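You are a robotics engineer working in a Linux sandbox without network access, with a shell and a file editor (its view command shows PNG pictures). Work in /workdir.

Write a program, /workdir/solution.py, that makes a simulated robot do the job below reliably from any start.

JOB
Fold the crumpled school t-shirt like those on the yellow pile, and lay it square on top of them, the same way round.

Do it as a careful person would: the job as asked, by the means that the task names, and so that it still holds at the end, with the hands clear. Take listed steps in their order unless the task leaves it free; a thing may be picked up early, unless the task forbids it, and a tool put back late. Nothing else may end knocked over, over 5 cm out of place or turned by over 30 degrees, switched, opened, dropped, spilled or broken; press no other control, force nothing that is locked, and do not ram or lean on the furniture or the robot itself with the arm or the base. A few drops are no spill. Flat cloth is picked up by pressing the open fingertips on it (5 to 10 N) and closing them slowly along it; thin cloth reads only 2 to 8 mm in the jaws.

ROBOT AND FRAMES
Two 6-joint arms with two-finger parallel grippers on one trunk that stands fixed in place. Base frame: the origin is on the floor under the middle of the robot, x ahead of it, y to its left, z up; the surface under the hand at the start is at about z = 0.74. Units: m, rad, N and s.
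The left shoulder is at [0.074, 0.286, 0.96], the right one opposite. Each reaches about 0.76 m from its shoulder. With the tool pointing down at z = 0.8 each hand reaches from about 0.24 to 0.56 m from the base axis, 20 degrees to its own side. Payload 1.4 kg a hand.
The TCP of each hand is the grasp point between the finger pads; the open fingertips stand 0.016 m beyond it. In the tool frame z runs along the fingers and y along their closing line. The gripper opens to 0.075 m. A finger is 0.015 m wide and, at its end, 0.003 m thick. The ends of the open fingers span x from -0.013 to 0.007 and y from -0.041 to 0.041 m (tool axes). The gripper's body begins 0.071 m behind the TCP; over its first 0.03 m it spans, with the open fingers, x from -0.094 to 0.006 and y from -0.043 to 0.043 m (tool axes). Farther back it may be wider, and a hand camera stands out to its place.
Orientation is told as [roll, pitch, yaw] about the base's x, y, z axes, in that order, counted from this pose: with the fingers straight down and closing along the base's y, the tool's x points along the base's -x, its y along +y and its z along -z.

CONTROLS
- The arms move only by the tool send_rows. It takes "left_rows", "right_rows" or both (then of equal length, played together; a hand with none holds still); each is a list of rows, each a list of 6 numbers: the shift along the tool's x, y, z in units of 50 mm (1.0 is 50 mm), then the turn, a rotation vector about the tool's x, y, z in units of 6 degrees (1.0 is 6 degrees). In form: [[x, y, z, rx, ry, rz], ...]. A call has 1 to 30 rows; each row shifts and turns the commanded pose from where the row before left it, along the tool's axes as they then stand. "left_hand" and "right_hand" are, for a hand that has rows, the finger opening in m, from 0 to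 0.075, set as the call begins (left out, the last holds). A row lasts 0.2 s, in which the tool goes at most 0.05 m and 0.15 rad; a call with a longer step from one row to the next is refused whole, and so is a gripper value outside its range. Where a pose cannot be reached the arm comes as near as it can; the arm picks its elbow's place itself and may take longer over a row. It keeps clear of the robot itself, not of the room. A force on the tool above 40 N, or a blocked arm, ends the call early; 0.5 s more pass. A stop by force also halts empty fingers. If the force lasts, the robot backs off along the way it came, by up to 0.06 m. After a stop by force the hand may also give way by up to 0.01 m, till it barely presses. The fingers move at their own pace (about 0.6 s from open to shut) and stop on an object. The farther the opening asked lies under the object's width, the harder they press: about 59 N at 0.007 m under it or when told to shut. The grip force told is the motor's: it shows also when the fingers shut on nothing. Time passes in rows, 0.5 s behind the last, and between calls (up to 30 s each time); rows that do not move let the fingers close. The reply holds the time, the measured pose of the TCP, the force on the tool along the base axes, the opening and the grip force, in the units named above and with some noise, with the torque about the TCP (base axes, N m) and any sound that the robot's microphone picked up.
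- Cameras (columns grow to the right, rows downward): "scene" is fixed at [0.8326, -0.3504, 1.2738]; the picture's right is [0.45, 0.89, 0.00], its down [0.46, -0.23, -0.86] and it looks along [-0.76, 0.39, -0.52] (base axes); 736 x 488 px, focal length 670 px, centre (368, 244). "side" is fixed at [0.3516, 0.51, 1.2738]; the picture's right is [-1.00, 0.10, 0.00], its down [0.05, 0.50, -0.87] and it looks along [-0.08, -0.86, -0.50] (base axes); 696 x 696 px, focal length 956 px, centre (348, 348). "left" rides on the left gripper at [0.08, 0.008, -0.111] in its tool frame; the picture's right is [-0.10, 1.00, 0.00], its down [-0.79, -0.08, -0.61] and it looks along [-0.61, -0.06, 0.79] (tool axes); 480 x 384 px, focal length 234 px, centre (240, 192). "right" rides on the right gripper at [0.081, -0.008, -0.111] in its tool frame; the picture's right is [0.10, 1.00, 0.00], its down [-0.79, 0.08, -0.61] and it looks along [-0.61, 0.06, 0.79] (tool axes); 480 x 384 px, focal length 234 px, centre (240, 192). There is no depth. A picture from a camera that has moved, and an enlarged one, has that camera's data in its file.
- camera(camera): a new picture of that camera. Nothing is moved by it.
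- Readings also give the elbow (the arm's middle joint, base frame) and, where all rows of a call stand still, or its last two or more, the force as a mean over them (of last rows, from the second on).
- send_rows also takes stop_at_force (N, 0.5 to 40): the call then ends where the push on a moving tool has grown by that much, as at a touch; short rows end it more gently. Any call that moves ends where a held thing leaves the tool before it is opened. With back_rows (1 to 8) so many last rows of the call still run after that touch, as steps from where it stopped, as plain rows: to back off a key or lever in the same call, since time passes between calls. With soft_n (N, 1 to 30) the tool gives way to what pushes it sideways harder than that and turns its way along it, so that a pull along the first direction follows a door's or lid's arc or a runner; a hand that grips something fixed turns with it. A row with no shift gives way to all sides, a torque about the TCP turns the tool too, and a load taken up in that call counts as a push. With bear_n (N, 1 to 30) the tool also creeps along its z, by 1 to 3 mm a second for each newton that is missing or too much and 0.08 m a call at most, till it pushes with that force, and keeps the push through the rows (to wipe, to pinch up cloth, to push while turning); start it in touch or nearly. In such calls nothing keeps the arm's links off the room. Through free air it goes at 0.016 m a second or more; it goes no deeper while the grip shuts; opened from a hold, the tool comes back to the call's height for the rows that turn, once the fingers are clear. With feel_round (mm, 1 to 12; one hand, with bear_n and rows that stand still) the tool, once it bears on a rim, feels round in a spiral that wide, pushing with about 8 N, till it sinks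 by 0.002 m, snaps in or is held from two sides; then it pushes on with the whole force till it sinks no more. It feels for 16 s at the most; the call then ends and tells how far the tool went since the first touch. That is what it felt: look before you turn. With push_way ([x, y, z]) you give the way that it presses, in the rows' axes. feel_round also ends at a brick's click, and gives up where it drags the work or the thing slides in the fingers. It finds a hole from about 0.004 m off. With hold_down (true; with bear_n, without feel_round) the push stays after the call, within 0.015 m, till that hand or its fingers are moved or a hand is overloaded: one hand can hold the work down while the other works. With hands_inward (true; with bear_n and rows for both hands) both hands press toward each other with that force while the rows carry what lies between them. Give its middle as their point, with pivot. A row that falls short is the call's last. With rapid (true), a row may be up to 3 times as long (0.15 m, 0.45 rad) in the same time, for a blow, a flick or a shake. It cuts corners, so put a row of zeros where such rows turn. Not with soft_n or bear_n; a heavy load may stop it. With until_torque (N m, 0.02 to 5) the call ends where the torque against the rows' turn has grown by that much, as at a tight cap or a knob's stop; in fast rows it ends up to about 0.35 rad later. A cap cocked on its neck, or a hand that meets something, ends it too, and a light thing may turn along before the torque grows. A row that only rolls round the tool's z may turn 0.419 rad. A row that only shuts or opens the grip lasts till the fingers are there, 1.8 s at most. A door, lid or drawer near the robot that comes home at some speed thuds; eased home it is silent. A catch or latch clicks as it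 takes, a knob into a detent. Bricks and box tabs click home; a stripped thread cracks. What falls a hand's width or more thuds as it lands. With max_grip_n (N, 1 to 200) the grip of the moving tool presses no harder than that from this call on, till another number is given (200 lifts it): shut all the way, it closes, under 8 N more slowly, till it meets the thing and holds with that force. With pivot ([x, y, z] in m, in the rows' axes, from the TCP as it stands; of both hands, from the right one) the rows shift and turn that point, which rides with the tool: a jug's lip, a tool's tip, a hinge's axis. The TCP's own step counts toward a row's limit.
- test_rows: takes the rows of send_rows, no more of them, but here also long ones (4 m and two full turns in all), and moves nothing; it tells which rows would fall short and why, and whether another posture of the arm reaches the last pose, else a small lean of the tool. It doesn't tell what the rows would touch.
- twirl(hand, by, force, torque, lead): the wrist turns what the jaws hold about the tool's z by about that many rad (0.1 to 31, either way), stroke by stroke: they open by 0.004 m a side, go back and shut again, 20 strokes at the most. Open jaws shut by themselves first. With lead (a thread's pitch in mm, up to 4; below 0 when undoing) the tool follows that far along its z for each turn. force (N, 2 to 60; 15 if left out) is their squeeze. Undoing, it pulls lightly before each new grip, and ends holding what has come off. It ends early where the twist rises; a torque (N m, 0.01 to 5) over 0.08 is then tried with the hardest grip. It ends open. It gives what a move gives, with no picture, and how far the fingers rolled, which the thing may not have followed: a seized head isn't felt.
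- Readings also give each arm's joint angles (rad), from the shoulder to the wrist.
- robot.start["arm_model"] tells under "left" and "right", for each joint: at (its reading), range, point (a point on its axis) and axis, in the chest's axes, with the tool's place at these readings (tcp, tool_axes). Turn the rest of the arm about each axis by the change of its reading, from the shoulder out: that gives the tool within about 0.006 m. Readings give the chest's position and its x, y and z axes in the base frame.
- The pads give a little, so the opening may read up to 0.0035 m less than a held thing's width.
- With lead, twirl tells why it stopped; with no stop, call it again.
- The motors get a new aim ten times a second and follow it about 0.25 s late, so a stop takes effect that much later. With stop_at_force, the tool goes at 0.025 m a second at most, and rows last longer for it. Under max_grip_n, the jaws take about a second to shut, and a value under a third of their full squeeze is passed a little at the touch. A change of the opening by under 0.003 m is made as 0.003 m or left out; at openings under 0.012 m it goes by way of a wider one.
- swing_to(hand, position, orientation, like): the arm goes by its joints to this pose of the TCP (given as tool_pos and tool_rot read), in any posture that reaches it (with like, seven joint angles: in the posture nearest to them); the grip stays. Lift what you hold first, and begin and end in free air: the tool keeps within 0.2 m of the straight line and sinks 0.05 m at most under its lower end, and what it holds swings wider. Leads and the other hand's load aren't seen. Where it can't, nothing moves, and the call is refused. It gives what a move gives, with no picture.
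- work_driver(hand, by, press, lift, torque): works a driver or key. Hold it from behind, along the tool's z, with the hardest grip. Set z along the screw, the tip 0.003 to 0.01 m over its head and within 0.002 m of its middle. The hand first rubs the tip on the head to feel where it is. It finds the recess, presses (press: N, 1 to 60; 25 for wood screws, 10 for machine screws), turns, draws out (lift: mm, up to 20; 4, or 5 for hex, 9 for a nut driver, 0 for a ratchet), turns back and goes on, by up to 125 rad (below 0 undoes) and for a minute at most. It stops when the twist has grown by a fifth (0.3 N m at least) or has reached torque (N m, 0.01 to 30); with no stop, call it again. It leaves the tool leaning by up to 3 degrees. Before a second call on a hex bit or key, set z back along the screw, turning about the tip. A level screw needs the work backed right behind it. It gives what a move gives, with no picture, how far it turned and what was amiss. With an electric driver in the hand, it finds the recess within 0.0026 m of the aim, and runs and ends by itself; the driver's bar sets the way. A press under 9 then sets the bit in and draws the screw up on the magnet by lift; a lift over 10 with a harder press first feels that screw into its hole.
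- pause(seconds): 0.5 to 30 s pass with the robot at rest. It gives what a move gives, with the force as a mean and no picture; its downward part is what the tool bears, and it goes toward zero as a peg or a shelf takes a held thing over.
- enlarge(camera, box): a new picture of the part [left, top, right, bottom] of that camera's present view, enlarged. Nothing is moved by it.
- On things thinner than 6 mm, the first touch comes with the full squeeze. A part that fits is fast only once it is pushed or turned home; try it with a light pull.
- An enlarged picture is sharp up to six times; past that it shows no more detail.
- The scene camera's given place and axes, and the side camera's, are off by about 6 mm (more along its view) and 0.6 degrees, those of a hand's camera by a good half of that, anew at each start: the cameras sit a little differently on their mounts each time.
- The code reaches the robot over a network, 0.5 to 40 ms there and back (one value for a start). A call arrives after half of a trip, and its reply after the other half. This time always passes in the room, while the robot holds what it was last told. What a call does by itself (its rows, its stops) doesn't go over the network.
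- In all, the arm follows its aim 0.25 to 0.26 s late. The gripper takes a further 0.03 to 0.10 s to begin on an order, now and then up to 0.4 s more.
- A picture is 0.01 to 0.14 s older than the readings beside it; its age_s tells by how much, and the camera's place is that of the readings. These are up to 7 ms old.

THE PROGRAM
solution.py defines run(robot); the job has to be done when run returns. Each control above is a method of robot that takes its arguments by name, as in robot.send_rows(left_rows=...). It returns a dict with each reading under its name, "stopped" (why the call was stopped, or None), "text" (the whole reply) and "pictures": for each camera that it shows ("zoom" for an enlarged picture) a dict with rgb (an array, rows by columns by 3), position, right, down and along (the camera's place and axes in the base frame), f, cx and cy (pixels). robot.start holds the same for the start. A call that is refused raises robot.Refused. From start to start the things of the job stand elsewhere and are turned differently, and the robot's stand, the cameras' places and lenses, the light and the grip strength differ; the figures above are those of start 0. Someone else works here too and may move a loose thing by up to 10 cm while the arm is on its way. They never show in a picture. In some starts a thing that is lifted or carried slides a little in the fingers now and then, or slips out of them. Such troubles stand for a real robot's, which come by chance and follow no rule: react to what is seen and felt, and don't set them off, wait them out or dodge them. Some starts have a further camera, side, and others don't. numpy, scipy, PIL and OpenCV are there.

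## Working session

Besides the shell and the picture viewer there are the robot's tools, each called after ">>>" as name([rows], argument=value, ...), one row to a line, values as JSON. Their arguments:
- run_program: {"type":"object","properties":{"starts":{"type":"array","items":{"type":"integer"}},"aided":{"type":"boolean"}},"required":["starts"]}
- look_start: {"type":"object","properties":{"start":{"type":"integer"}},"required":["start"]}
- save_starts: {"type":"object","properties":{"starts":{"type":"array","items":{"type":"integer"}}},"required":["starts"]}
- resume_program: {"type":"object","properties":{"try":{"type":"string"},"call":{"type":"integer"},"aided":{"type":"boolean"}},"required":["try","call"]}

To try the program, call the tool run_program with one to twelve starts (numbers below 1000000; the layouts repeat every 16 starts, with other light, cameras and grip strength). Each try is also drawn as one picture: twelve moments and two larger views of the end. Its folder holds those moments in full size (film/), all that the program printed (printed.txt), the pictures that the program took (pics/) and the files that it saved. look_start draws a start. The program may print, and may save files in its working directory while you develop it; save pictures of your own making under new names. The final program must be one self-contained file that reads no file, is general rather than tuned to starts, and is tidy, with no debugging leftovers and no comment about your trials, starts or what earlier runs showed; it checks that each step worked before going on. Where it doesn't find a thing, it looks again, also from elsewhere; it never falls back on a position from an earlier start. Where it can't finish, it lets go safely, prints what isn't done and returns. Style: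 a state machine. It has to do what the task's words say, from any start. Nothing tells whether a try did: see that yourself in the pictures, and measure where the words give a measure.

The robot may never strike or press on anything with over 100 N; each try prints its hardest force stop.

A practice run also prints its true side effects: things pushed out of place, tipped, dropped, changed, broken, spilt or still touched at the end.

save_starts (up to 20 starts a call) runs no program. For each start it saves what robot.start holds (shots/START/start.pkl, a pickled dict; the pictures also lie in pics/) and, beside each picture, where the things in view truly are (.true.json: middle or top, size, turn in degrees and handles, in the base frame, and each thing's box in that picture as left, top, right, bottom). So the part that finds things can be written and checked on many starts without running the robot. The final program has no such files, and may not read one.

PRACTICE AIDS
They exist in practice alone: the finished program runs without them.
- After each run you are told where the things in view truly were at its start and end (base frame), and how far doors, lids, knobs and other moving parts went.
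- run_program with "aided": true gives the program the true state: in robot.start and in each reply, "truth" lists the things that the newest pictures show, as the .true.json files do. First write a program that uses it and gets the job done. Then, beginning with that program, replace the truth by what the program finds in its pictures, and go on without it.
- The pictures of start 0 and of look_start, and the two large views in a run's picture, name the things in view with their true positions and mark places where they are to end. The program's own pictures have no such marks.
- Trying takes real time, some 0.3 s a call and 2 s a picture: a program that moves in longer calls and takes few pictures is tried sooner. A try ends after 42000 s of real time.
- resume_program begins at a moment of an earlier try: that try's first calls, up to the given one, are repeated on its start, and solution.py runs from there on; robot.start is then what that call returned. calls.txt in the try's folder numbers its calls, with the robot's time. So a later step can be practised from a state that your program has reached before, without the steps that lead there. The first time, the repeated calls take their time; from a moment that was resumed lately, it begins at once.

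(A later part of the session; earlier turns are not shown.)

```bash
cd /workdir && ls && wc -l dev/src/* && cat dev/src/50_job.py
```

```text
dev
pics
runs
shots
solution.py
start0
     7 dev/src/00_head.py
   311 dev/src/10_arm.py
   254 dev/src/20_sight.py
   237 dev/src/25_scene.py
   421 dev/src/30_move.py
   129 dev/src/40_shirt.py
   608 dev/src/50_job.py
  1967 total

# ---------------------------------------------------------------- the job

# Postures for the first look round: radius, outward swing, height, lean and spin of the tool.
SURVEY = [(0.20, -35, 1.02, 0, 0), (0.30, -35, 0.98, 0, 60), (0.25, -25, 1.08, 20, 0), (0.42, -10, 0.95, 0, -80),
          (0.42, 20, 0.90, 25, 0), (0.33, 40, 0.98, 0, 0), (0.22, 35, 1.02, 0, 0)]
# How far from the hem the hands hold the crease of a side.
CREASE = np.array([0.025, 0.375])
# Ways of the fingertips as (distance, height). Any two corners: from the middle of the place where the shirt is to lie.
CORNER_LAY = np.array([(-0.2, 0.48), (-0.2, 0.39), (-0.14, 0.31), (0.16, 0.08), (0.2, 0.04), (0.2, 0.03)])
# The hem: towards the collar, from where the hem is to lie.
HEM_LAY = np.array([(0.41, 0.49), (0.40, 0.42), (0.37, 0.36), (0.07, 0.08), (0.01, 0.04)])
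# The creases of the sides: outwards, from where the first is to lie and from where the second is pinched.
FIRST_TUCK = np.array([(-0.37, 0.38), (-0.345, 0.32), (-0.14, 0.13), (-0.075, 0.05), (-0.035, 0.027), (0.0, 0.018)])
SECOND_TUCK = np.array([(-0.02, 0.03), (-0.075, 0.11), (-0.15, 0.168), (-0.118, 0.155), (-0.09, 0.095), (-0.075, 0.045),
                        (-0.045, 0.026), (-0.015, 0.018)])
# The middle crease: towards the collar, from where it is pinched.
ROLL = np.array([(0.015, 0.035), (0.07, 0.1), (0.13, 0.124), (0.05, 0.124), (-0.05, 0.115), (-0.125, 0.09),
                 (-0.165, 0.05), (-0.19, 0.022)])
ROLL_TILT = 0.4
# The packet's fold on its way onto the pile: share of the way, height over the pile, the swerve that swings a packet
# from off a corner into line, share of the tool's turn, and its tilt.
DRAG = np.array([(-0.05, 0.005, 0, 0, 0), (-0.03, 0.05, 0, 0, 0), (0.25, 0.065, 0.06, 0, 0),
                 (0.5, 0.065, 0.125, 0.2, 0.1), (0.72, 0.065, 0.1, 0.6, 0.2), (0.88, 0.038, 0.05, 0.9, 0.5),
                 (1, 0.018, 0, 1, 0.6)])
# The job is given up after so many seconds of the robot's time or the computer's, or after so many steps.
ROBOT_TIME, REAL_TIME, STEP_LIMIT = 1000, 22500, 150


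def crease_routes(profile, side, offset, upper):
    """Routes for both ends of a side's crease in the shirt's frame, with the upper hand at the shoulder."""
    profile = (np.array(profile, float) + (offset, 0)) * (side, 1)
    return {hand: np.insert(profile, 0, along, 1) for hand, along in zip((OTHER[upper], upper), CREASE)}


def part(routes, first, last=None):
    return {hand: route[first:last] for hand, route in routes.items()}


def leans_of(grasps):
    return {hand: yaw_and_lean(R)[1] for hand, (_, R) in grasps.items()}


def least_cost(choice):
    return choice[1]


class Job:
    """The state machine: each state is a method that returns the next one, or None at the end."""

    def __init__(self, robot):
        self.hands = Hands(robot)
        self.table = self.free = self.things = self.room = self.pile = None
        self.views = self.cloth = self.frame = self.packet = self.badge = self.ends = self.corners = None
        self.lead, self.side, self.lay_sign, self.span, self.by_hem = 'left', 1, 1, 0.0, False
        self.folds, self.tries, self.stacking, self.offsets = 0, collections.Counter(), False, []
        self.undone = 'the shirt is not folded'

    def attempt(self, name, most):
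        """Count a try of a step; whether it may still be made before the shirt is shaken out anew."""
        self.tries[name] += 1
        return self.tries[name] <= most

    def pinch(self, grasps, **options):
        self.hands.pinch(grasps, self.cloth.centre, **options)

    # ---- looking

    def survey(self):
        """Look all round, fit the arms' errors, and find the table, the pile and the shirt."""
        hands, views = self.hands, []
        for radius, swing, height, lean, spin in SURVEY + np.array([0, 10, 0, 0, 0]) * self.tries['survey']:
            goals = {}
            for hand, side in SIDE.items():
                out = heading(np.radians(swing * side))
                R = posed(np.radians((swing + spin) * side), out * np.radians(lean))
                goals[hand] = inverse(hand, at(shoulder_axis(hand)[:2] + radius * out, height), R)[0]
            hands.travel(goals, hold=2)
            views += map(hands.view, SIDE)
        for hand, arm in hands.arms.items():
            own = [view for view in views if view.lens.hand == hand]
            arm.white = table_white(own)
            for view in own:
                view.classify(arm.white)
        hands.bundle = Bundle(hands.arms, views)
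        self.table, bare = find_table(views, hands.bundle.agreed)
        self.free, self.things = find_room(self.table, bare, Map(views, ROOM).cloth)
        self.pile = find_pile(views, self.table)
        for blob in cloth_patches(views, self.table):
            if self.pile is None:
                points = spread_over(ROOM, grown(blob, 15))
                self.pile = find_pile(views + hands.look(points, [nearer_hand(points.mean(0))], least=3), self.table)
        if self.pile is None:
            raise Setback('no pile is in sight')
        self.see_pile()
        self.trace('flat site', round(self.flat_site(0.3)[0], 2))  # DEV
        if self.flat_site(0.3)[0] > 1.8:
            self.room = None
            raise Setback('too little of the table is in reach of both hands')
        self.cloth = self.shirt_in(views, ROOM)
        self.keep('survey', self.cloth.chart, lines=[(self.pile.corners(), (255, 0, 0)), (ROOM.outline(self.room > 0), (0, 0, 255))])  # DEV
        self.see_shirt(points_in(self.cloth.outline))
        return self.take_stock

    def view_pile(self):
        points = at(points_in(self.pile.corners(), 0.06), self.pile.top)
        return self.hands.look(points, [nearer_hand(self.pile.origin)], least=3)

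    def note_pile(self, views):
        """Take over the pile's place from these views; whether they show it well, and about where it was."""
        old = self.pile
        new = find_stack(views, at(old.place(old.badge), old.top))
        self.trace('pile', *((new.origin, new.way, new.top, new.length, new.width, new.badge, new.fullness) if new else ()))  # DEV
        whole = new is not None and new.fullness > 0.93 and old.width - 0.02 < new.width < new.length < COLLAR[0] / 1.6
        if whole:
            self.pile = new
        self.room = depth_in(self.free & ~ROOM.fill(self.pile.corners(0.035)), ROOM)
        relief = np.where(ROOM.fill(self.pile.corners(0.02)), self.pile.top, TABLE)
        relief[grown(self.things, 10) & ~ROOM.fill(self.pile.corners(0.2))] = TABLE + 0.11
        for arm in self.hands.arms.values():
            arm.relief = relief
        return whole and np.abs(new.corners() - old.corners()).max() < 0.04

    def see_pile(self):
        """Measure the pile from near by, and once more if it is not where it was."""
        if not self.note_pile(self.view_pile()):
            self.note_pile(self.view_pile())

    def shirt_in(self, views, grid):
        """The largest patch of cloth on the table beside the pile."""
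        self.views, views = views, list(map(copy.copy, views))
        for view in views:
            view.clear = view.clear & ~view.cover([self.pile.block(TABLE, 0.008)])
        chart = Map(views, grid)
        chart.cloth &= ROOM.sample(self.table, grid.xy) > 0.5
        blobs = chart.blobs()
        if not blobs:
            raise Setback('the shirt is not where it was')
        return Cloth(chart, blobs[0])

    def see_shirt(self, expected, hands=tuple(SIDE), least=1):
        """Look at the points where the shirt should be, and then at whatever of its outline is still unseen."""
        grid = around(expected.mean(0), max(0.42, np.ptp(expected, axis=0).max() / 2 + 0.1))
        views = self.hands.look(expected, hands, least=least)
        self.cloth = self.shirt_in(views, grid)
        for _ in range(2):
            unseen = grown(self.cloth.mask, 4) & ~self.cloth.chart.seen & ~grid.fill(self.pile.corners(0.04))
            if unseen.sum() < 30 or any(arm.holding for arm in self.hands.arms.values()):
                break
            views += self.hands.look(spread_over(grid, grown(unseen, 12), 40), hands, rounds=1)
            self.cloth = self.shirt_in(views, grid)

    def see_packet(self, frame):
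        """Look at the packet from at least two sides, with the hands that are near it."""
        hands = [hand for hand in SIDE if np.linalg.norm(frame.origin - shoulder_axis(hand)[:2]) < 0.75] or list(SIDE)
        self.see_shirt(points_in(frame.place(box((-0.12, 0.12), (-0.1, 0.1)))), hands, 2)

    def take_stock(self):
        """Tell from the shirt's shape how far the work has got, and choose the next step."""
        cloth, pile = self.cloth, self.pile
        badge = cloth.badge(0.012 if self.folds > 1 else 0.004)
        if self.folds > 1 and badge is not None:
            self.packet = packet = Packet(cloth.grid, cloth.mask, badge, TABLE + 0.02)
            self.trace('packet', packet.origin, packet.way, np.array([packet.length, packet.width, packet.fullness, packet.overhang]), packet.badge, badge[2])  # DEV
            self.keep('packet', cloth.chart, [badge], cloth.mask, [(packet.corners(), (255, 0, 0))])  # DEV
            neat = packet.fullness > 0.94 and packet.overhang < 0.022 and abs(packet.badge[1]) < 0.017
            if neat and abs(packet.width - pile.width - 0.005) < 0.027:
                if self.folds > 2 and abs(packet.length - pile.length - 0.008) < 0.027:
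                    return self.stage
                if abs(packet.length - COLLAR[0]) < 0.035 and self.attempt('roll', 3):
                    return self.roll
        if self.folds and badge is not None:
            halves = [match(cloth, HALF_FOLDED * (1, side)) + (side,) for side in (1, -1)]
            fit, self.frame, self.side = max(halves, key=rating)
            self.trace('half', round(fit, 3), self.side, self.frame.origin, self.frame.way, self.frame.local(badge))  # DEV
            if fit > 0.91 and self.attempt('second side', 3):
                return self.second_side
        fit, self.frame = match(cloth, FLAT)
        body_fit, body = match(cloth, BODY)
        self.trace('stock', round(fit, 3), round(body_fit, 3), self.frame.origin, self.frame.way, badge is not None and self.frame.local(badge))  # DEV
        self.keep('stock', cloth.chart, [], cloth.mask, [(self.frame.place(FLAT), (0, 255, 0)), (body.place(BODY), (255, 0, 0))])  # DEV
        if fit > max(body_fit, 0.89 if self.folds else 0.8):
            return self.judge_lay(fit, badge is not None)
        if self.folds:
            return self.take_tip
        if self.by_hem and body_fit > 0.78 and self.attempt('hem', 5):
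            self.frame = settle(self.frame, cloth, RIM[RIM[:, 0] > 0.1])[0]
            return self.turn_over if badge is None else self.take_sleeves
        held = [] if self.ends is None else cloth.held_corners(self.ends)
        body, misses = settle(body, cloth, RIM[LOWER])
        self.frame = body if body_fit > 0.7 and np.percentile(np.abs(misses), 80) < 0.011 else cloth.find_hem(held)
        if self.frame is not None and self.attempt('hem', 5):
            return self.take_hem
        twisted = cloth.area < 0.056
        self.corners = held if twisted else held and cloth.likely_sleeves(held)
        if not (self.corners and self.attempt('corners', 4)):
            return self.take_tip
        return self.take_corner if twisted else self.take_corners

    def judge_lay(self, fit, face_up):
        """The next step for a shirt that lies about flat: to fold it, to turn it over, or to lay one end anew."""
        self.frame, misses = settle(self.frame, self.cloth, RIM)
        top, hem = (np.percentile(np.abs(misses[end]), 80) for end in (~LOWER, LOWER))
        self.trace('lay', self.frame.origin, self.frame.way, np.array([top, hem]), (misses[::3] * 1000).round())  # DEV
        allowed = 0.014 + 0.003 * self.tries['hem']
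        if face_up and max(top, hem) < allowed and fit > 0.85 and self.attempt('first side', 3):
            return self.first_side
        if not self.attempt('hem', 5):
            return self.take_tip
        if top < 0.03 and not face_up:
            return self.turn_over
        return self.take_sleeves if hem > top and self.by_hem else self.take_hem

    # ---- opening the shirt out

    def trail_site(self, lead):
        """The effort, frame and route for drawing the shirt out behind one hand."""
        route, ends = [(-0.22, 0, 0.56), (-0.1, 0, 0.47), (0.27, 0, 0.2)], [(-0.2, 0, 0), (-0.05, 0, 0)]
        plan = {lead: route + ends, OTHER[lead]: ends}
        sites = find_sites(self.room, box((-0.2, 0.3), (-0.08, 0.08)),
                           lambda place: sum(strain(*item).sum(1) for item in place(plan).items()),
                           SIDE[lead] * np.radians(np.arange(-30, 151, 15)))
        sites = [(cost + 0.03 * (bearing(site.way) - SIDE[lead]) ** 2, site) for cost, site in sites]
        effort, site = min(sites, key=rating)
        return effort, site, site.above(route)

    def pinch_one(self, places):
        """Pinch one of these places of the outline with one hand, which then leads: a pointed one, easy to draw out."""
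        cloth, options = self.cloth, []
        for hand in SIDE:
            effort = self.trail_site(hand)[0]
            for index in places:
                grasps, cost = self.hands.choose({hand: cloth.grip_at(index, 0.025)})
                options.append((effort + cloth.bluntness[index] + 0.05 * cost, hand, grasps))
        _, self.lead, grasps = min(options, key=rating)
        self.pinch(grasps)

    def take_tip(self):
        """Pinch up the most pointed place of the outline."""
        self.pinch_one(np.r_[np.argsort(self.cloth.bluntness)[:150:6], 0:len(self.cloth.outline):40])
        return self.start_afresh

    def start_afresh(self):
        """Forget all progress: the shirt is in one hand, by any place."""
        self.folds, self.lay_sign, self.ends, self.stacking = 0, 1, None, False
        self.undone = 'the shirt is not folded'
        self.tries.clear()
        return self.trail

    def trail(self):
        """Let the shirt hang from one hand and draw it out on the table, so that its lowest corner lies free."""
        hands, lead = self.hands, self.lead
        site, route = self.trail_site(lead)[1:]
        here = hands[lead].tip
        lift = [at(here, max(here[2], TABLE + 0.25)), at((here + route[0]) / 2, TABLE + 0.5)]
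        hands.carry({lead: [*lift, *route]}, firm=0)
        self.see_shirt(points_in(site.place(box((-0.24, 0.08), (-0.08, 0.08)))), [OTHER[lead]])
        corner = self.cloth.grip_at(self.cloth.tip_towards(-site.way))
        self.trace('trail', lead, site.origin, site.way, 'tip', site.local(corner[0]))  # DEV
< truncated lines 276-362 >
...or in np.array([(1, 1), (1, -1)])]
        grasps, side = self.corner_grasps(corners, 3 * frame.way[0])
        self.ends, self.folds = None, 0
        self.pinch(grasps)
        self.span = np.linalg.norm(grasps['left'][0] - grasps['right'][0])
        return side

    def take_sleeves(self):
        """Pinch both sleeves, to lay the shirt down with the same face up."""
        self.lay_sign = self.take_pair(SLEEVE, (0.3, 1))
        return self.spread

    def turn_over(self):
        """Pinch both sleeves, to lay the shirt down the other way, with the other face up."""
        self.lay_sign = -self.take_pair(SLEEVE, (0.3, 1))
        return self.spread

    def take_hem(self):
        """Pinch both corners of the hem."""
        self.side = self.take_pair(HEM, (-1, 1))
        return self.lay_flat

    def flat_site(self, span):
        """The effort, frame and routes for laying the shirt down from its hem, such that a crease will be in reach."""
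        plan = abreast(HEM_LAY, span)
        creases = [crease_routes([(0, 0)], side, 0.09, upper) for side in (1, -1) for upper in SIDE]

        def effort(place):
            return route_strain(place(plan)) + np.min([crease_strain(place(ends)) for ends in creases], 0)

        cost, site = find_sites(self.room, SHIRT, effort, uncrossed(plan))[0]
        return cost, site, site.routes(plan)

    def lay_flat(self):
        """Hold the shirt up by its hem, and draw it down with the collar trailing."""
        hands = self.hands
        self.frame, routes = self.flat_site(self.side * min(self.span, 0.3))[1:]
        self.trace('lay site', self.frame.origin, self.frame.way)  # DEV
        hands.hang({hand: route[0] for hand, route in routes.items()})
        hands.carry(part(routes, 1), firm=0.5, step=0.04, tilts=np.outer([0, 0, 0.3, 0.5], self.frame.way))
        return self.leave(routes, self.frame.place(SHIRT), True)

    # ---- folding

    def crease_grasps(self, frame, ends, along, **plans):
        """Grasps and their cost for both ends of a crease that runs along a way, with the fingers closing across it."""
        return self.hands.choose({hand: (frame.place(end[0, :2]), along) for hand, end in ends.items()}, 0.25, **plans)

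    def middle_crease(self, frame, along, half):
        """The better grasps for rolling the crease across a strip, their cost, and the side that the left hand has."""
        onwards = [(at(ROLL[index, 0] * frame.way, ROLL[index, 1]), tilt * frame.way)
                   for index, tilt in ((2, 0), (-1, ROLL_TILT))]
        options = []
        for side in (1, -1):
            ends = abreast([(along, 0)], 2 * half * side)
            options.append(self.crease_grasps(frame, ends, across(frame.way), onwards=onwards) + (side,))
        return min(options, key=least_cost)

    def strip_sites(self, side, upper):
        """Costs and frames for laying the first crease, such that the other two will be in reach."""
        half, fold = self.pile.width / 2, COLLAR[0] - self.pile.length
        plan = crease_routes(np.r_[FIRST_TUCK, [(0.04, 0.08)]], side, half, upper)

        def effort(place):
            second = [crease_strain(place(crease_routes([(0, 0)], -side, half, hand))) for hand in SIDE]
            middle = [crease_strain(place(abreast([(fold, 0)], span)), [0.05])
                      + route_strain(place(abreast([(fold + ROLL[-1, 0] - 0.07, 0.1)], span)))
                      for span in (-0.156, 0.156)]
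            return route_strain(place(plan)) + np.min(second, 0) + np.min(middle, 0)

        sites = []
        for cost, site in find_sites(self.room, HALF_FOLDED[::5] * (1, -side), effort, uncrossed(plan))[:7]:
            second = min(self.crease_grasps(site, crease_routes([(0, 0)], -side, half, hand), site.way)[1]
                         for hand in SIDE)
            middle = self.middle_crease(site, fold, half - 0.014)[1]
            sites.append((3 * cost + min(second, 20) + min(middle, 20) + 0.3 * abs(site.angle_to(self.pile)), site))
        return sorted(sites, key=rating)

    def first_side(self):
        """Hang the shirt from the crease of one side, and lay it down with that side beneath."""
        hands, frame, half, options = self.hands, self.frame, self.pile.width / 2, []
        for side, upper in itertools.product((1, -1), SIDE):
            ends = crease_routes([(-0.003, 0)], side, half, upper)
            if SIDE[upper] * frame.way[1] > -0.3 and self.crease_grasps(frame, ends, frame.way)[1] < 12:
                for effort, site in self.strip_sites(side, upper)[:2]:
                    routes = site.routes(crease_routes(FIRST_TUCK, side, half, upper))
                    grasps, cost = self.crease_grasps(frame, ends, frame.way, turning=frame.angle_to(site),
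                                                      goals={hand: route[-1] for hand, route in routes.items()})
                    steep = sum(max(np.linalg.norm(lean) - 0.5, 0) for lean in leans_of(grasps or {}).values())
                    options.append((cost + effort + 15 * steep, side, site, routes, grasps))
        self.trace('first', [(round(o[0], 1), o[1], o[2].origin, round(np.degrees(bearing(o[2].way)))) for o in options])  # DEV
        if not options:
            return self.take_hem
        _, side, site, routes, grasps = min(options, key=rating)
        self.trace('  grasps', grasps and [(h, g[0], np.r_[yaw_and_lean(g[1])]) for h, g in grasps.items()])  # DEV
        self.pinch(grasps, least=0.0023)
        self.folds, self.ends = 1, None
        hands.hang({hand: route[0] for hand, route in routes.items()})
        hands.lay_crease(part(routes, 1), side * across(site.way))
        self.see_shirt(points_in(site.place(HALF_FOLDED * (1, -side))))
        return self.take_stock

    def second_side(self):
        """Pinch the other crease, lift it till its side hangs, and lay it back with that side beneath."""
        hands, side, wanted = self.hands, self.side, self.pile.width - 0.002
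        frame = settle(self.frame, self.cloth, (RIM * (1, side))[RIM[:, 1] > -0.06])[0]
        edge = frame.local(self.cloth.outline) * (1, -side)
        edge = edge[(edge[:, 0] > 0.07) & (edge[:, 0] < 0.37) & (edge[:, 1] > 0)]
        first = np.polyval(np.polyfit(*edge.T, 1), CREASE)
        ends = np.c_[CREASE, side * (np.clip(2 * first[1], wanted, wanted + 0.012) - 0.008 - first)]
        self.trace('second', frame.origin, frame.way, first, ends[:, 1])  # DEV
        self.keep('first', self.cloth.chart, frame.place(ends), self.cloth.mask, [(frame.place(SHIRT), (0, 255, 0))])  # DEV
        grasps = min((self.crease_grasps(frame, dict(zip(order, ends[:, None])), frame.way)
                      for order in itertools.permutations(SIDE)), key=least_cost)[0]
        self.trace('tuck', grasps and [(h, g[0], np.r_[yaw_and_lean(g[1])]) for h, g in grasps.items()])  # DEV
        self.pinch(grasps)
        self.folds, out = 2, side * across(frame.way)
        routes = {hand: at(spot + SECOND_TUCK[:, :1] * out, TABLE + SECOND_TUCK[:, 1])
                  for hand, (spot, _) in grasps.items()}
        hands.carry(part(routes, 0, 3), firm=2, step=0.045)
        hands.lay_crease(part(routes, 3), out)
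        self.see_shirt(points_in(frame.place(box((0, COLLAR[0]), (-0.1, 0.1)))))
        return self.take_stock

    def roll(self):
        """Pinch the middle crease, and draw it low over the hem, so that the lower half rolls beneath the upper."""
        hands, strip = self.hands, self.packet
        length, half = self.pile.length + 0.008, strip.width / 2 - 0.014
        crease = strip.moved((strip.length / 2 - length, 0))
        grasps, _, side = self.middle_crease(crease, 0, half)
        self.trace('roll', grasps and [(h, g[0], np.r_[yaw_and_lean(g[1])]) for h, g in grasps.items()])  # DEV
        self.pinch(grasps, opening=0.045, top=0.04)
        self.folds, routes = 3, crease.routes(abreast(ROLL, side * (2 * half + 0.004)))
        leans = leans_of(grasps)
        hands.carry(part(routes, 0, 5), firm=6, leans=leans, step=0.045)
        hands.lay_crease(part(routes, 5), -strip.way, ROLL_TILT, leans)
        self.see_pile()
        self.see_packet(crease.moved((ROLL[-1, 0] + length / 2, 0)))
        return self.take_stock

    # ---- stacking

    def stage(self):
        """Slide the packet round the pile until it lies in its berth."""
        self.undone = 'the folded shirt is not on the pile'
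        badge = at(self.pile.place(self.pile.badge), self.pile.top)
        seen = find_badge(self.views, badge, 0.12)
        if seen is not None and np.linalg.norm((seen - badge)[:2]) > 0.025:
            self.see_pile()
        berth, allowed = find_berth(self.pile, self.packet), 0.012 + 0.005 * self.tries['stage']
        along, sideways = berth.local(self.packet.origin)
        in_line = abs(sideways) < allowed and abs(berth.angle_to(self.packet)) < 6 * allowed
        if in_line and -0.002 - 0.4 * allowed < along < 0.05:
            return self.stack if self.attempt('stack', 3) else self.take_tip
        if not self.attempt('stage', 7):
            return self.take_tip
        self.see_packet(self.hands.shove(way_round(self.pile, self.packet, berth), TABLE, 7))
        return self.take_stock

    def stack(self):
        """Take the packet by the middle of its fold, and draw it up onto the pile."""
        hands, packet, pile = self.hands, self.packet, self.pile
        hand, (shares, heights, swerves, turns, tilts) = nearer_hand(pile.origin), DRAG.T
        spot, goal = packet.place((0.004 - packet.length / 2, 0)), pile.place((0.012 - packet.length / 2, 0))
        way = np.c_[shares * np.linalg.norm(goal - spot), swerves * pile.angle_to(find_berth(pile, packet))]
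        route = at(Frame(spot, goal - spot).place(way), pile.top + heights)
        swing = packet.angle_to(pile)
        grasps = hands.choose({hand: (spot, across(packet.way))}, 0.5, {hand: route[-1]}, swing)[0]
        self.trace('stack', hand, grasps and np.r_[yaw_and_lean(grasps[hand][1])], spot, goal)  # DEV
        self.pinch(grasps, top=0.04)
        self.stacking, self.offsets = True, []
        # Close to the robot's shelf there is room for the nearly shut fingers, but only upright.
        gaps = shelf_distance(route[:, :2])
        tilts, firm = np.minimum(tilts, np.maximum(12 * (gaps - 0.035), -0.3)), 4 if gaps.min() > 0.07 else None
        hands.carry({hand: route}, turns * swing, np.outer(tilts, pile.way), firm, leans_of(grasps), step=0.032)
        hands.stay([hand], grip={hand: 0.025}, touching=True)
        hands.rise([hand], pile.top + 0.11, firm=firm)
        return self.square_up

    def square_up(self):
        """See how the packet lies on the pile; slide it square if it is not, and take it off again if it is spoilt."""
        views = self.view_pile()
        self.badge = find_badge(views, at(self.pile.place(self.packet.badge), self.pile.top + 0.015), 0.12)
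        if self.badge is None or self.badge[2] < self.pile.top + 0.008:
            if self.attempt('look', 1):
                return self.square_up
            self.stacking = False
            raise Setback('the shirt does not show on the pile')
        pile, packet, missed = locate_on_pile(views, self.pile, self.packet, self.badge)
        shift, askew = packet.local(pile.place((0.004, 0))), packet.angle_to(pile)
        error = np.linalg.norm(shift) + 0.11 * abs(askew)
        self.offsets.append(np.r_[shift, 0.11 * askew])
        self.trace('on pile', self.badge, 'pile', pile.origin, round(self.pile.angle_to(pile), 3), 'shift', shift, round(askew, 3), round(error, 3), 'missed', round(missed, 3))  # DEV
        self.keep('stacked', Map(views, around(pile.origin, 0.24), pile.top + 0.008), lines=[(pile.corners(), (255, 0, 0)), (packet.corners(), (0, 0, 255))])  # DEV
        if error > 0.014 + 0.003 * self.tries['square'] and missed < 0.25 and self.attempt('square', 4):
            overshot = any(before @ after < 0 for before, after in zip(self.offsets, self.offsets[1:]))
            shift, askew = (0.8 * shift, 0.8 * askew) if overshot else beyond(shift, askew)
            frames = [packet.moved(share * shift, share * askew) for share in np.linspace(0, 1, 4)]
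            self.hands.shove(frames, pile.top + 0.006, 3.5)
            return self.square_up
        if error > 0.03 or missed > 0.16:
            self.undone = 'the shirt does not lie neatly on the pile'
            return self.take_back
        self.undone = None
        return None

    def take_back(self):
        """Pinch the spoilt packet at its badge, to lift it off the pile."""
        self.lead, spot = nearer_hand(self.badge), self.badge[:2]
        grasps = self.hands.choose({self.lead: (spot, self.pile.way)}, 2.0, z=self.pile.top)[0]
        self.hands.pinch(grasps, self.pile.origin, top=0.05, z=self.pile.top + 0.006)
        self.hands.rise([self.lead], TABLE + 0.36)
        return self.start_afresh

    # ---- when something goes wrong

    def recover(self):
        """After a setback: go on with the shirt as it hangs from one hand, or let it go and look for it anew."""
        hands = self.hands
        hanging = [hand for hand, arm in hands.arms.items() if arm.holding and arm.tip[2] > TABLE + 0.22]
        if hanging:
            self.lead = hanging[0]
            hands.let_go([OTHER[self.lead]], OPEN)
            return self.start_afresh
        hands.let_go(list(SIDE), OPEN)
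        if self.room is None:
            return self.survey if self.attempt('survey', 2) else None
        if self.stacking:
            return self.square_up
        self.see_pile()
        self.see_shirt(spread_over(ROOM, self.table & (np.linalg.norm(ROOM.xy, axis=-1) < 0.85)))
        self.see_shirt(points_in(self.cloth.outline))
        return self.take_stock

    def finish(self):
        """Lower whatever is still held, and leave the hands open and clear of everything."""
        hands, low = self.hands, TABLE + 0.13
        hanging = {hand: at(arm.tip, low) for hand, arm in hands.arms.items() if arm.holding and arm.tip[2] > low}
        try:
            if hanging:
                hands.carry(hanging, firm=0)
        finally:
            hands.let_go([hand for hand, arm in hands.arms.items() if arm.width < 0.02], OPEN)
            hands.stand_aside(list(SIDE))


def run(robot):
    job, began = Job(robot), time.time()
    state = job.survey
    for _ in range(STEP_LIMIT):
        spent = max(job.hands.time / ROBOT_TIME, (time.time() - began) / REAL_TIME)
        if state is None or spent > (1.0 if job.folds else 0.85):
            break
        try:
            state = state()
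        except (Setback, ValueError, IndexError, TypeError, cv2.error) as setback:
            print('setback:', setback)
            state = job.recover
    try:
        job.finish()
    except Setback as setback:
        print('setback:', setback)
    print('not done: ' + job.undone if job.undone else 'the shirt lies folded on the pile')
```

```bash
cd /workdir && sed -n 272,366p dev/src/50_job.py
```

```text
        if self.hold_taut() > 0.405 or self.tries['trail'] > 2:
            return self.lay_down
        self.hands.let_go([OTHER[self.lead]], OPEN)
        self.hands.stand_aside([OTHER[self.lead]])
        return self.trail

    def spread_site(self, span):
        """The frame and routes for laying the shirt down from two corners so far apart."""
        plan, hem = abreast(CORNER_LAY, self.lay_sign * span), abreast([(-0.14, 0)], self.lay_sign * 0.3)
        footprint = np.array([(0.21, span / 2), (0.24, 0), (0.21, -span / 2), (0, -0.19), (-0.17, -0.16),
                              (-0.17, 0.16), (0, 0.19)])
        site = find_sites(self.room, footprint, lambda place: route_strain(place(plan)) + route_strain(place(hem)),
                          uncrossed(plan))[0][1]
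        return site, site.routes(plan)

    def hold_taut(self):
        """Lift the shirt with both hands and draw them apart; returns the length of cloth between them."""
        hands = self.hands
        apart = np.clip(np.linalg.norm(hands['left'].tip - hands['right'].tip), 0.25, 0.43)
        hands.hang({hand: route[0] for hand, route in
                    self.spread_site(0.48)[0].routes(abreast([(-0.17, 0.48)], self.lay_sign * apart)).items()})
        self.span = hands.stretch(0.52) - 0.012
        self.trace('taut', round(self.span, 3))  # DEV
        return self.span

    def spread(self):
        """Hold the shirt up taut by two corners; if they are as close as those of the hem, lay it as by those."""
        self.side = self.lay_sign
        return self.lay_flat if self.hold_taut() < 2 * HEM[1] + 0.005 else self.lay_down

    def lay_down(self):
        """Draw the shirt down on the table from both hands, with its lowest part trailing."""
        site, routes = self.spread_site(self.span)
        self.trace('spread', round(self.span, 3), site.origin, site.way)  # DEV
        self.hands.carry(routes, firm=0.05)
        return self.leave(routes, site.place(box((-0.2, 0.24), (-self.span / 2 - 0.03, self.span / 2 + 0.03))), False)

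    def leave(self, routes, outline, by_hem):
        """Let go at the ends of the routes, and look at the shirt where it should lie."""
        self.ends, self.lay_sign, self.by_hem = np.array([route[-1, :2] for route in routes.values()]), 1, by_hem
        self.hands.let_go(list(SIDE))
        self.see_shirt(points_in(outline))
        return self.take_stock

    def take_corner(self):
        """Pinch one of the corners alone, so that the shirt untwists as it hangs."""
        self.ends, self.tries['trail'] = None, 1
        self.pinch_one(self.corners)
        return self.trail

    def corner_grasps(self, corners, liking=0.0):
        """The best grasps for two places of the outline, farther in if need be; and 1 or -1 for their order."""
        options = []
        for side, depth in itertools.product((1, -1), (0.018, 0.04)):
            grips = [self.cloth.grip_at(corner, depth) for corner in corners[::side]]
            grasps, cost = self.hands.choose(dict(zip(SIDE, grips)))
            options.append((cost + 500 * depth - liking * side, grasps, side))
        self.trace('corners', [round(o[0], 1) for o in options])  # DEV
        return min(options, key=rating)[1:]

    def take_corners(self):
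        """Pinch the two corners that are most likely the sleeves; if they cannot be had together, the first alone."""
        grasps = self.corner_grasps(self.corners)[0]
        if grasps is None:
            self.corners = self.corners[:1]
            return self.take_corner
        self.ends = None
        self.pinch(grasps)
        return self.spread

    def take_pair(self, corner, outwards):
        """Pinch a corner of the pattern and its mirror image; returns the side of the shirt that the left hand has."""
        frame = self.frame
        corners = [self.cloth.tip_towards(outwards * mirror @ frame.axes, frame.place(corner * mirror), 0.06)
                   for mirror in np.array([(1, 1), (1, -1)])]
        grasps, side = self.corner_grasps(corners, 3 * frame.way[0])
        self.ends, self.folds = None, 0
        self.pinch(grasps)
        self.span = np.linalg.norm(grasps['left'][0] - grasps['right'][0])
        return side

    def take_sleeves(self):
        """Pinch both sleeves, to lay the shirt down with the same face up."""
        self.lay_sign = self.take_pair(SLEEVE, (0.3, 1))
        return self.spread

    def turn_over(self):
        """Pinch both sleeves, to lay the shirt down the other way, with the other face up."""
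        self.lay_sign = -self.take_pair(SLEEVE, (0.3, 1))
        return self.spread

    def take_hem(self):
        """Pinch both corners of the hem."""
        self.side = self.take_pair(HEM, (-1, 1))
        return self.lay_flat
```

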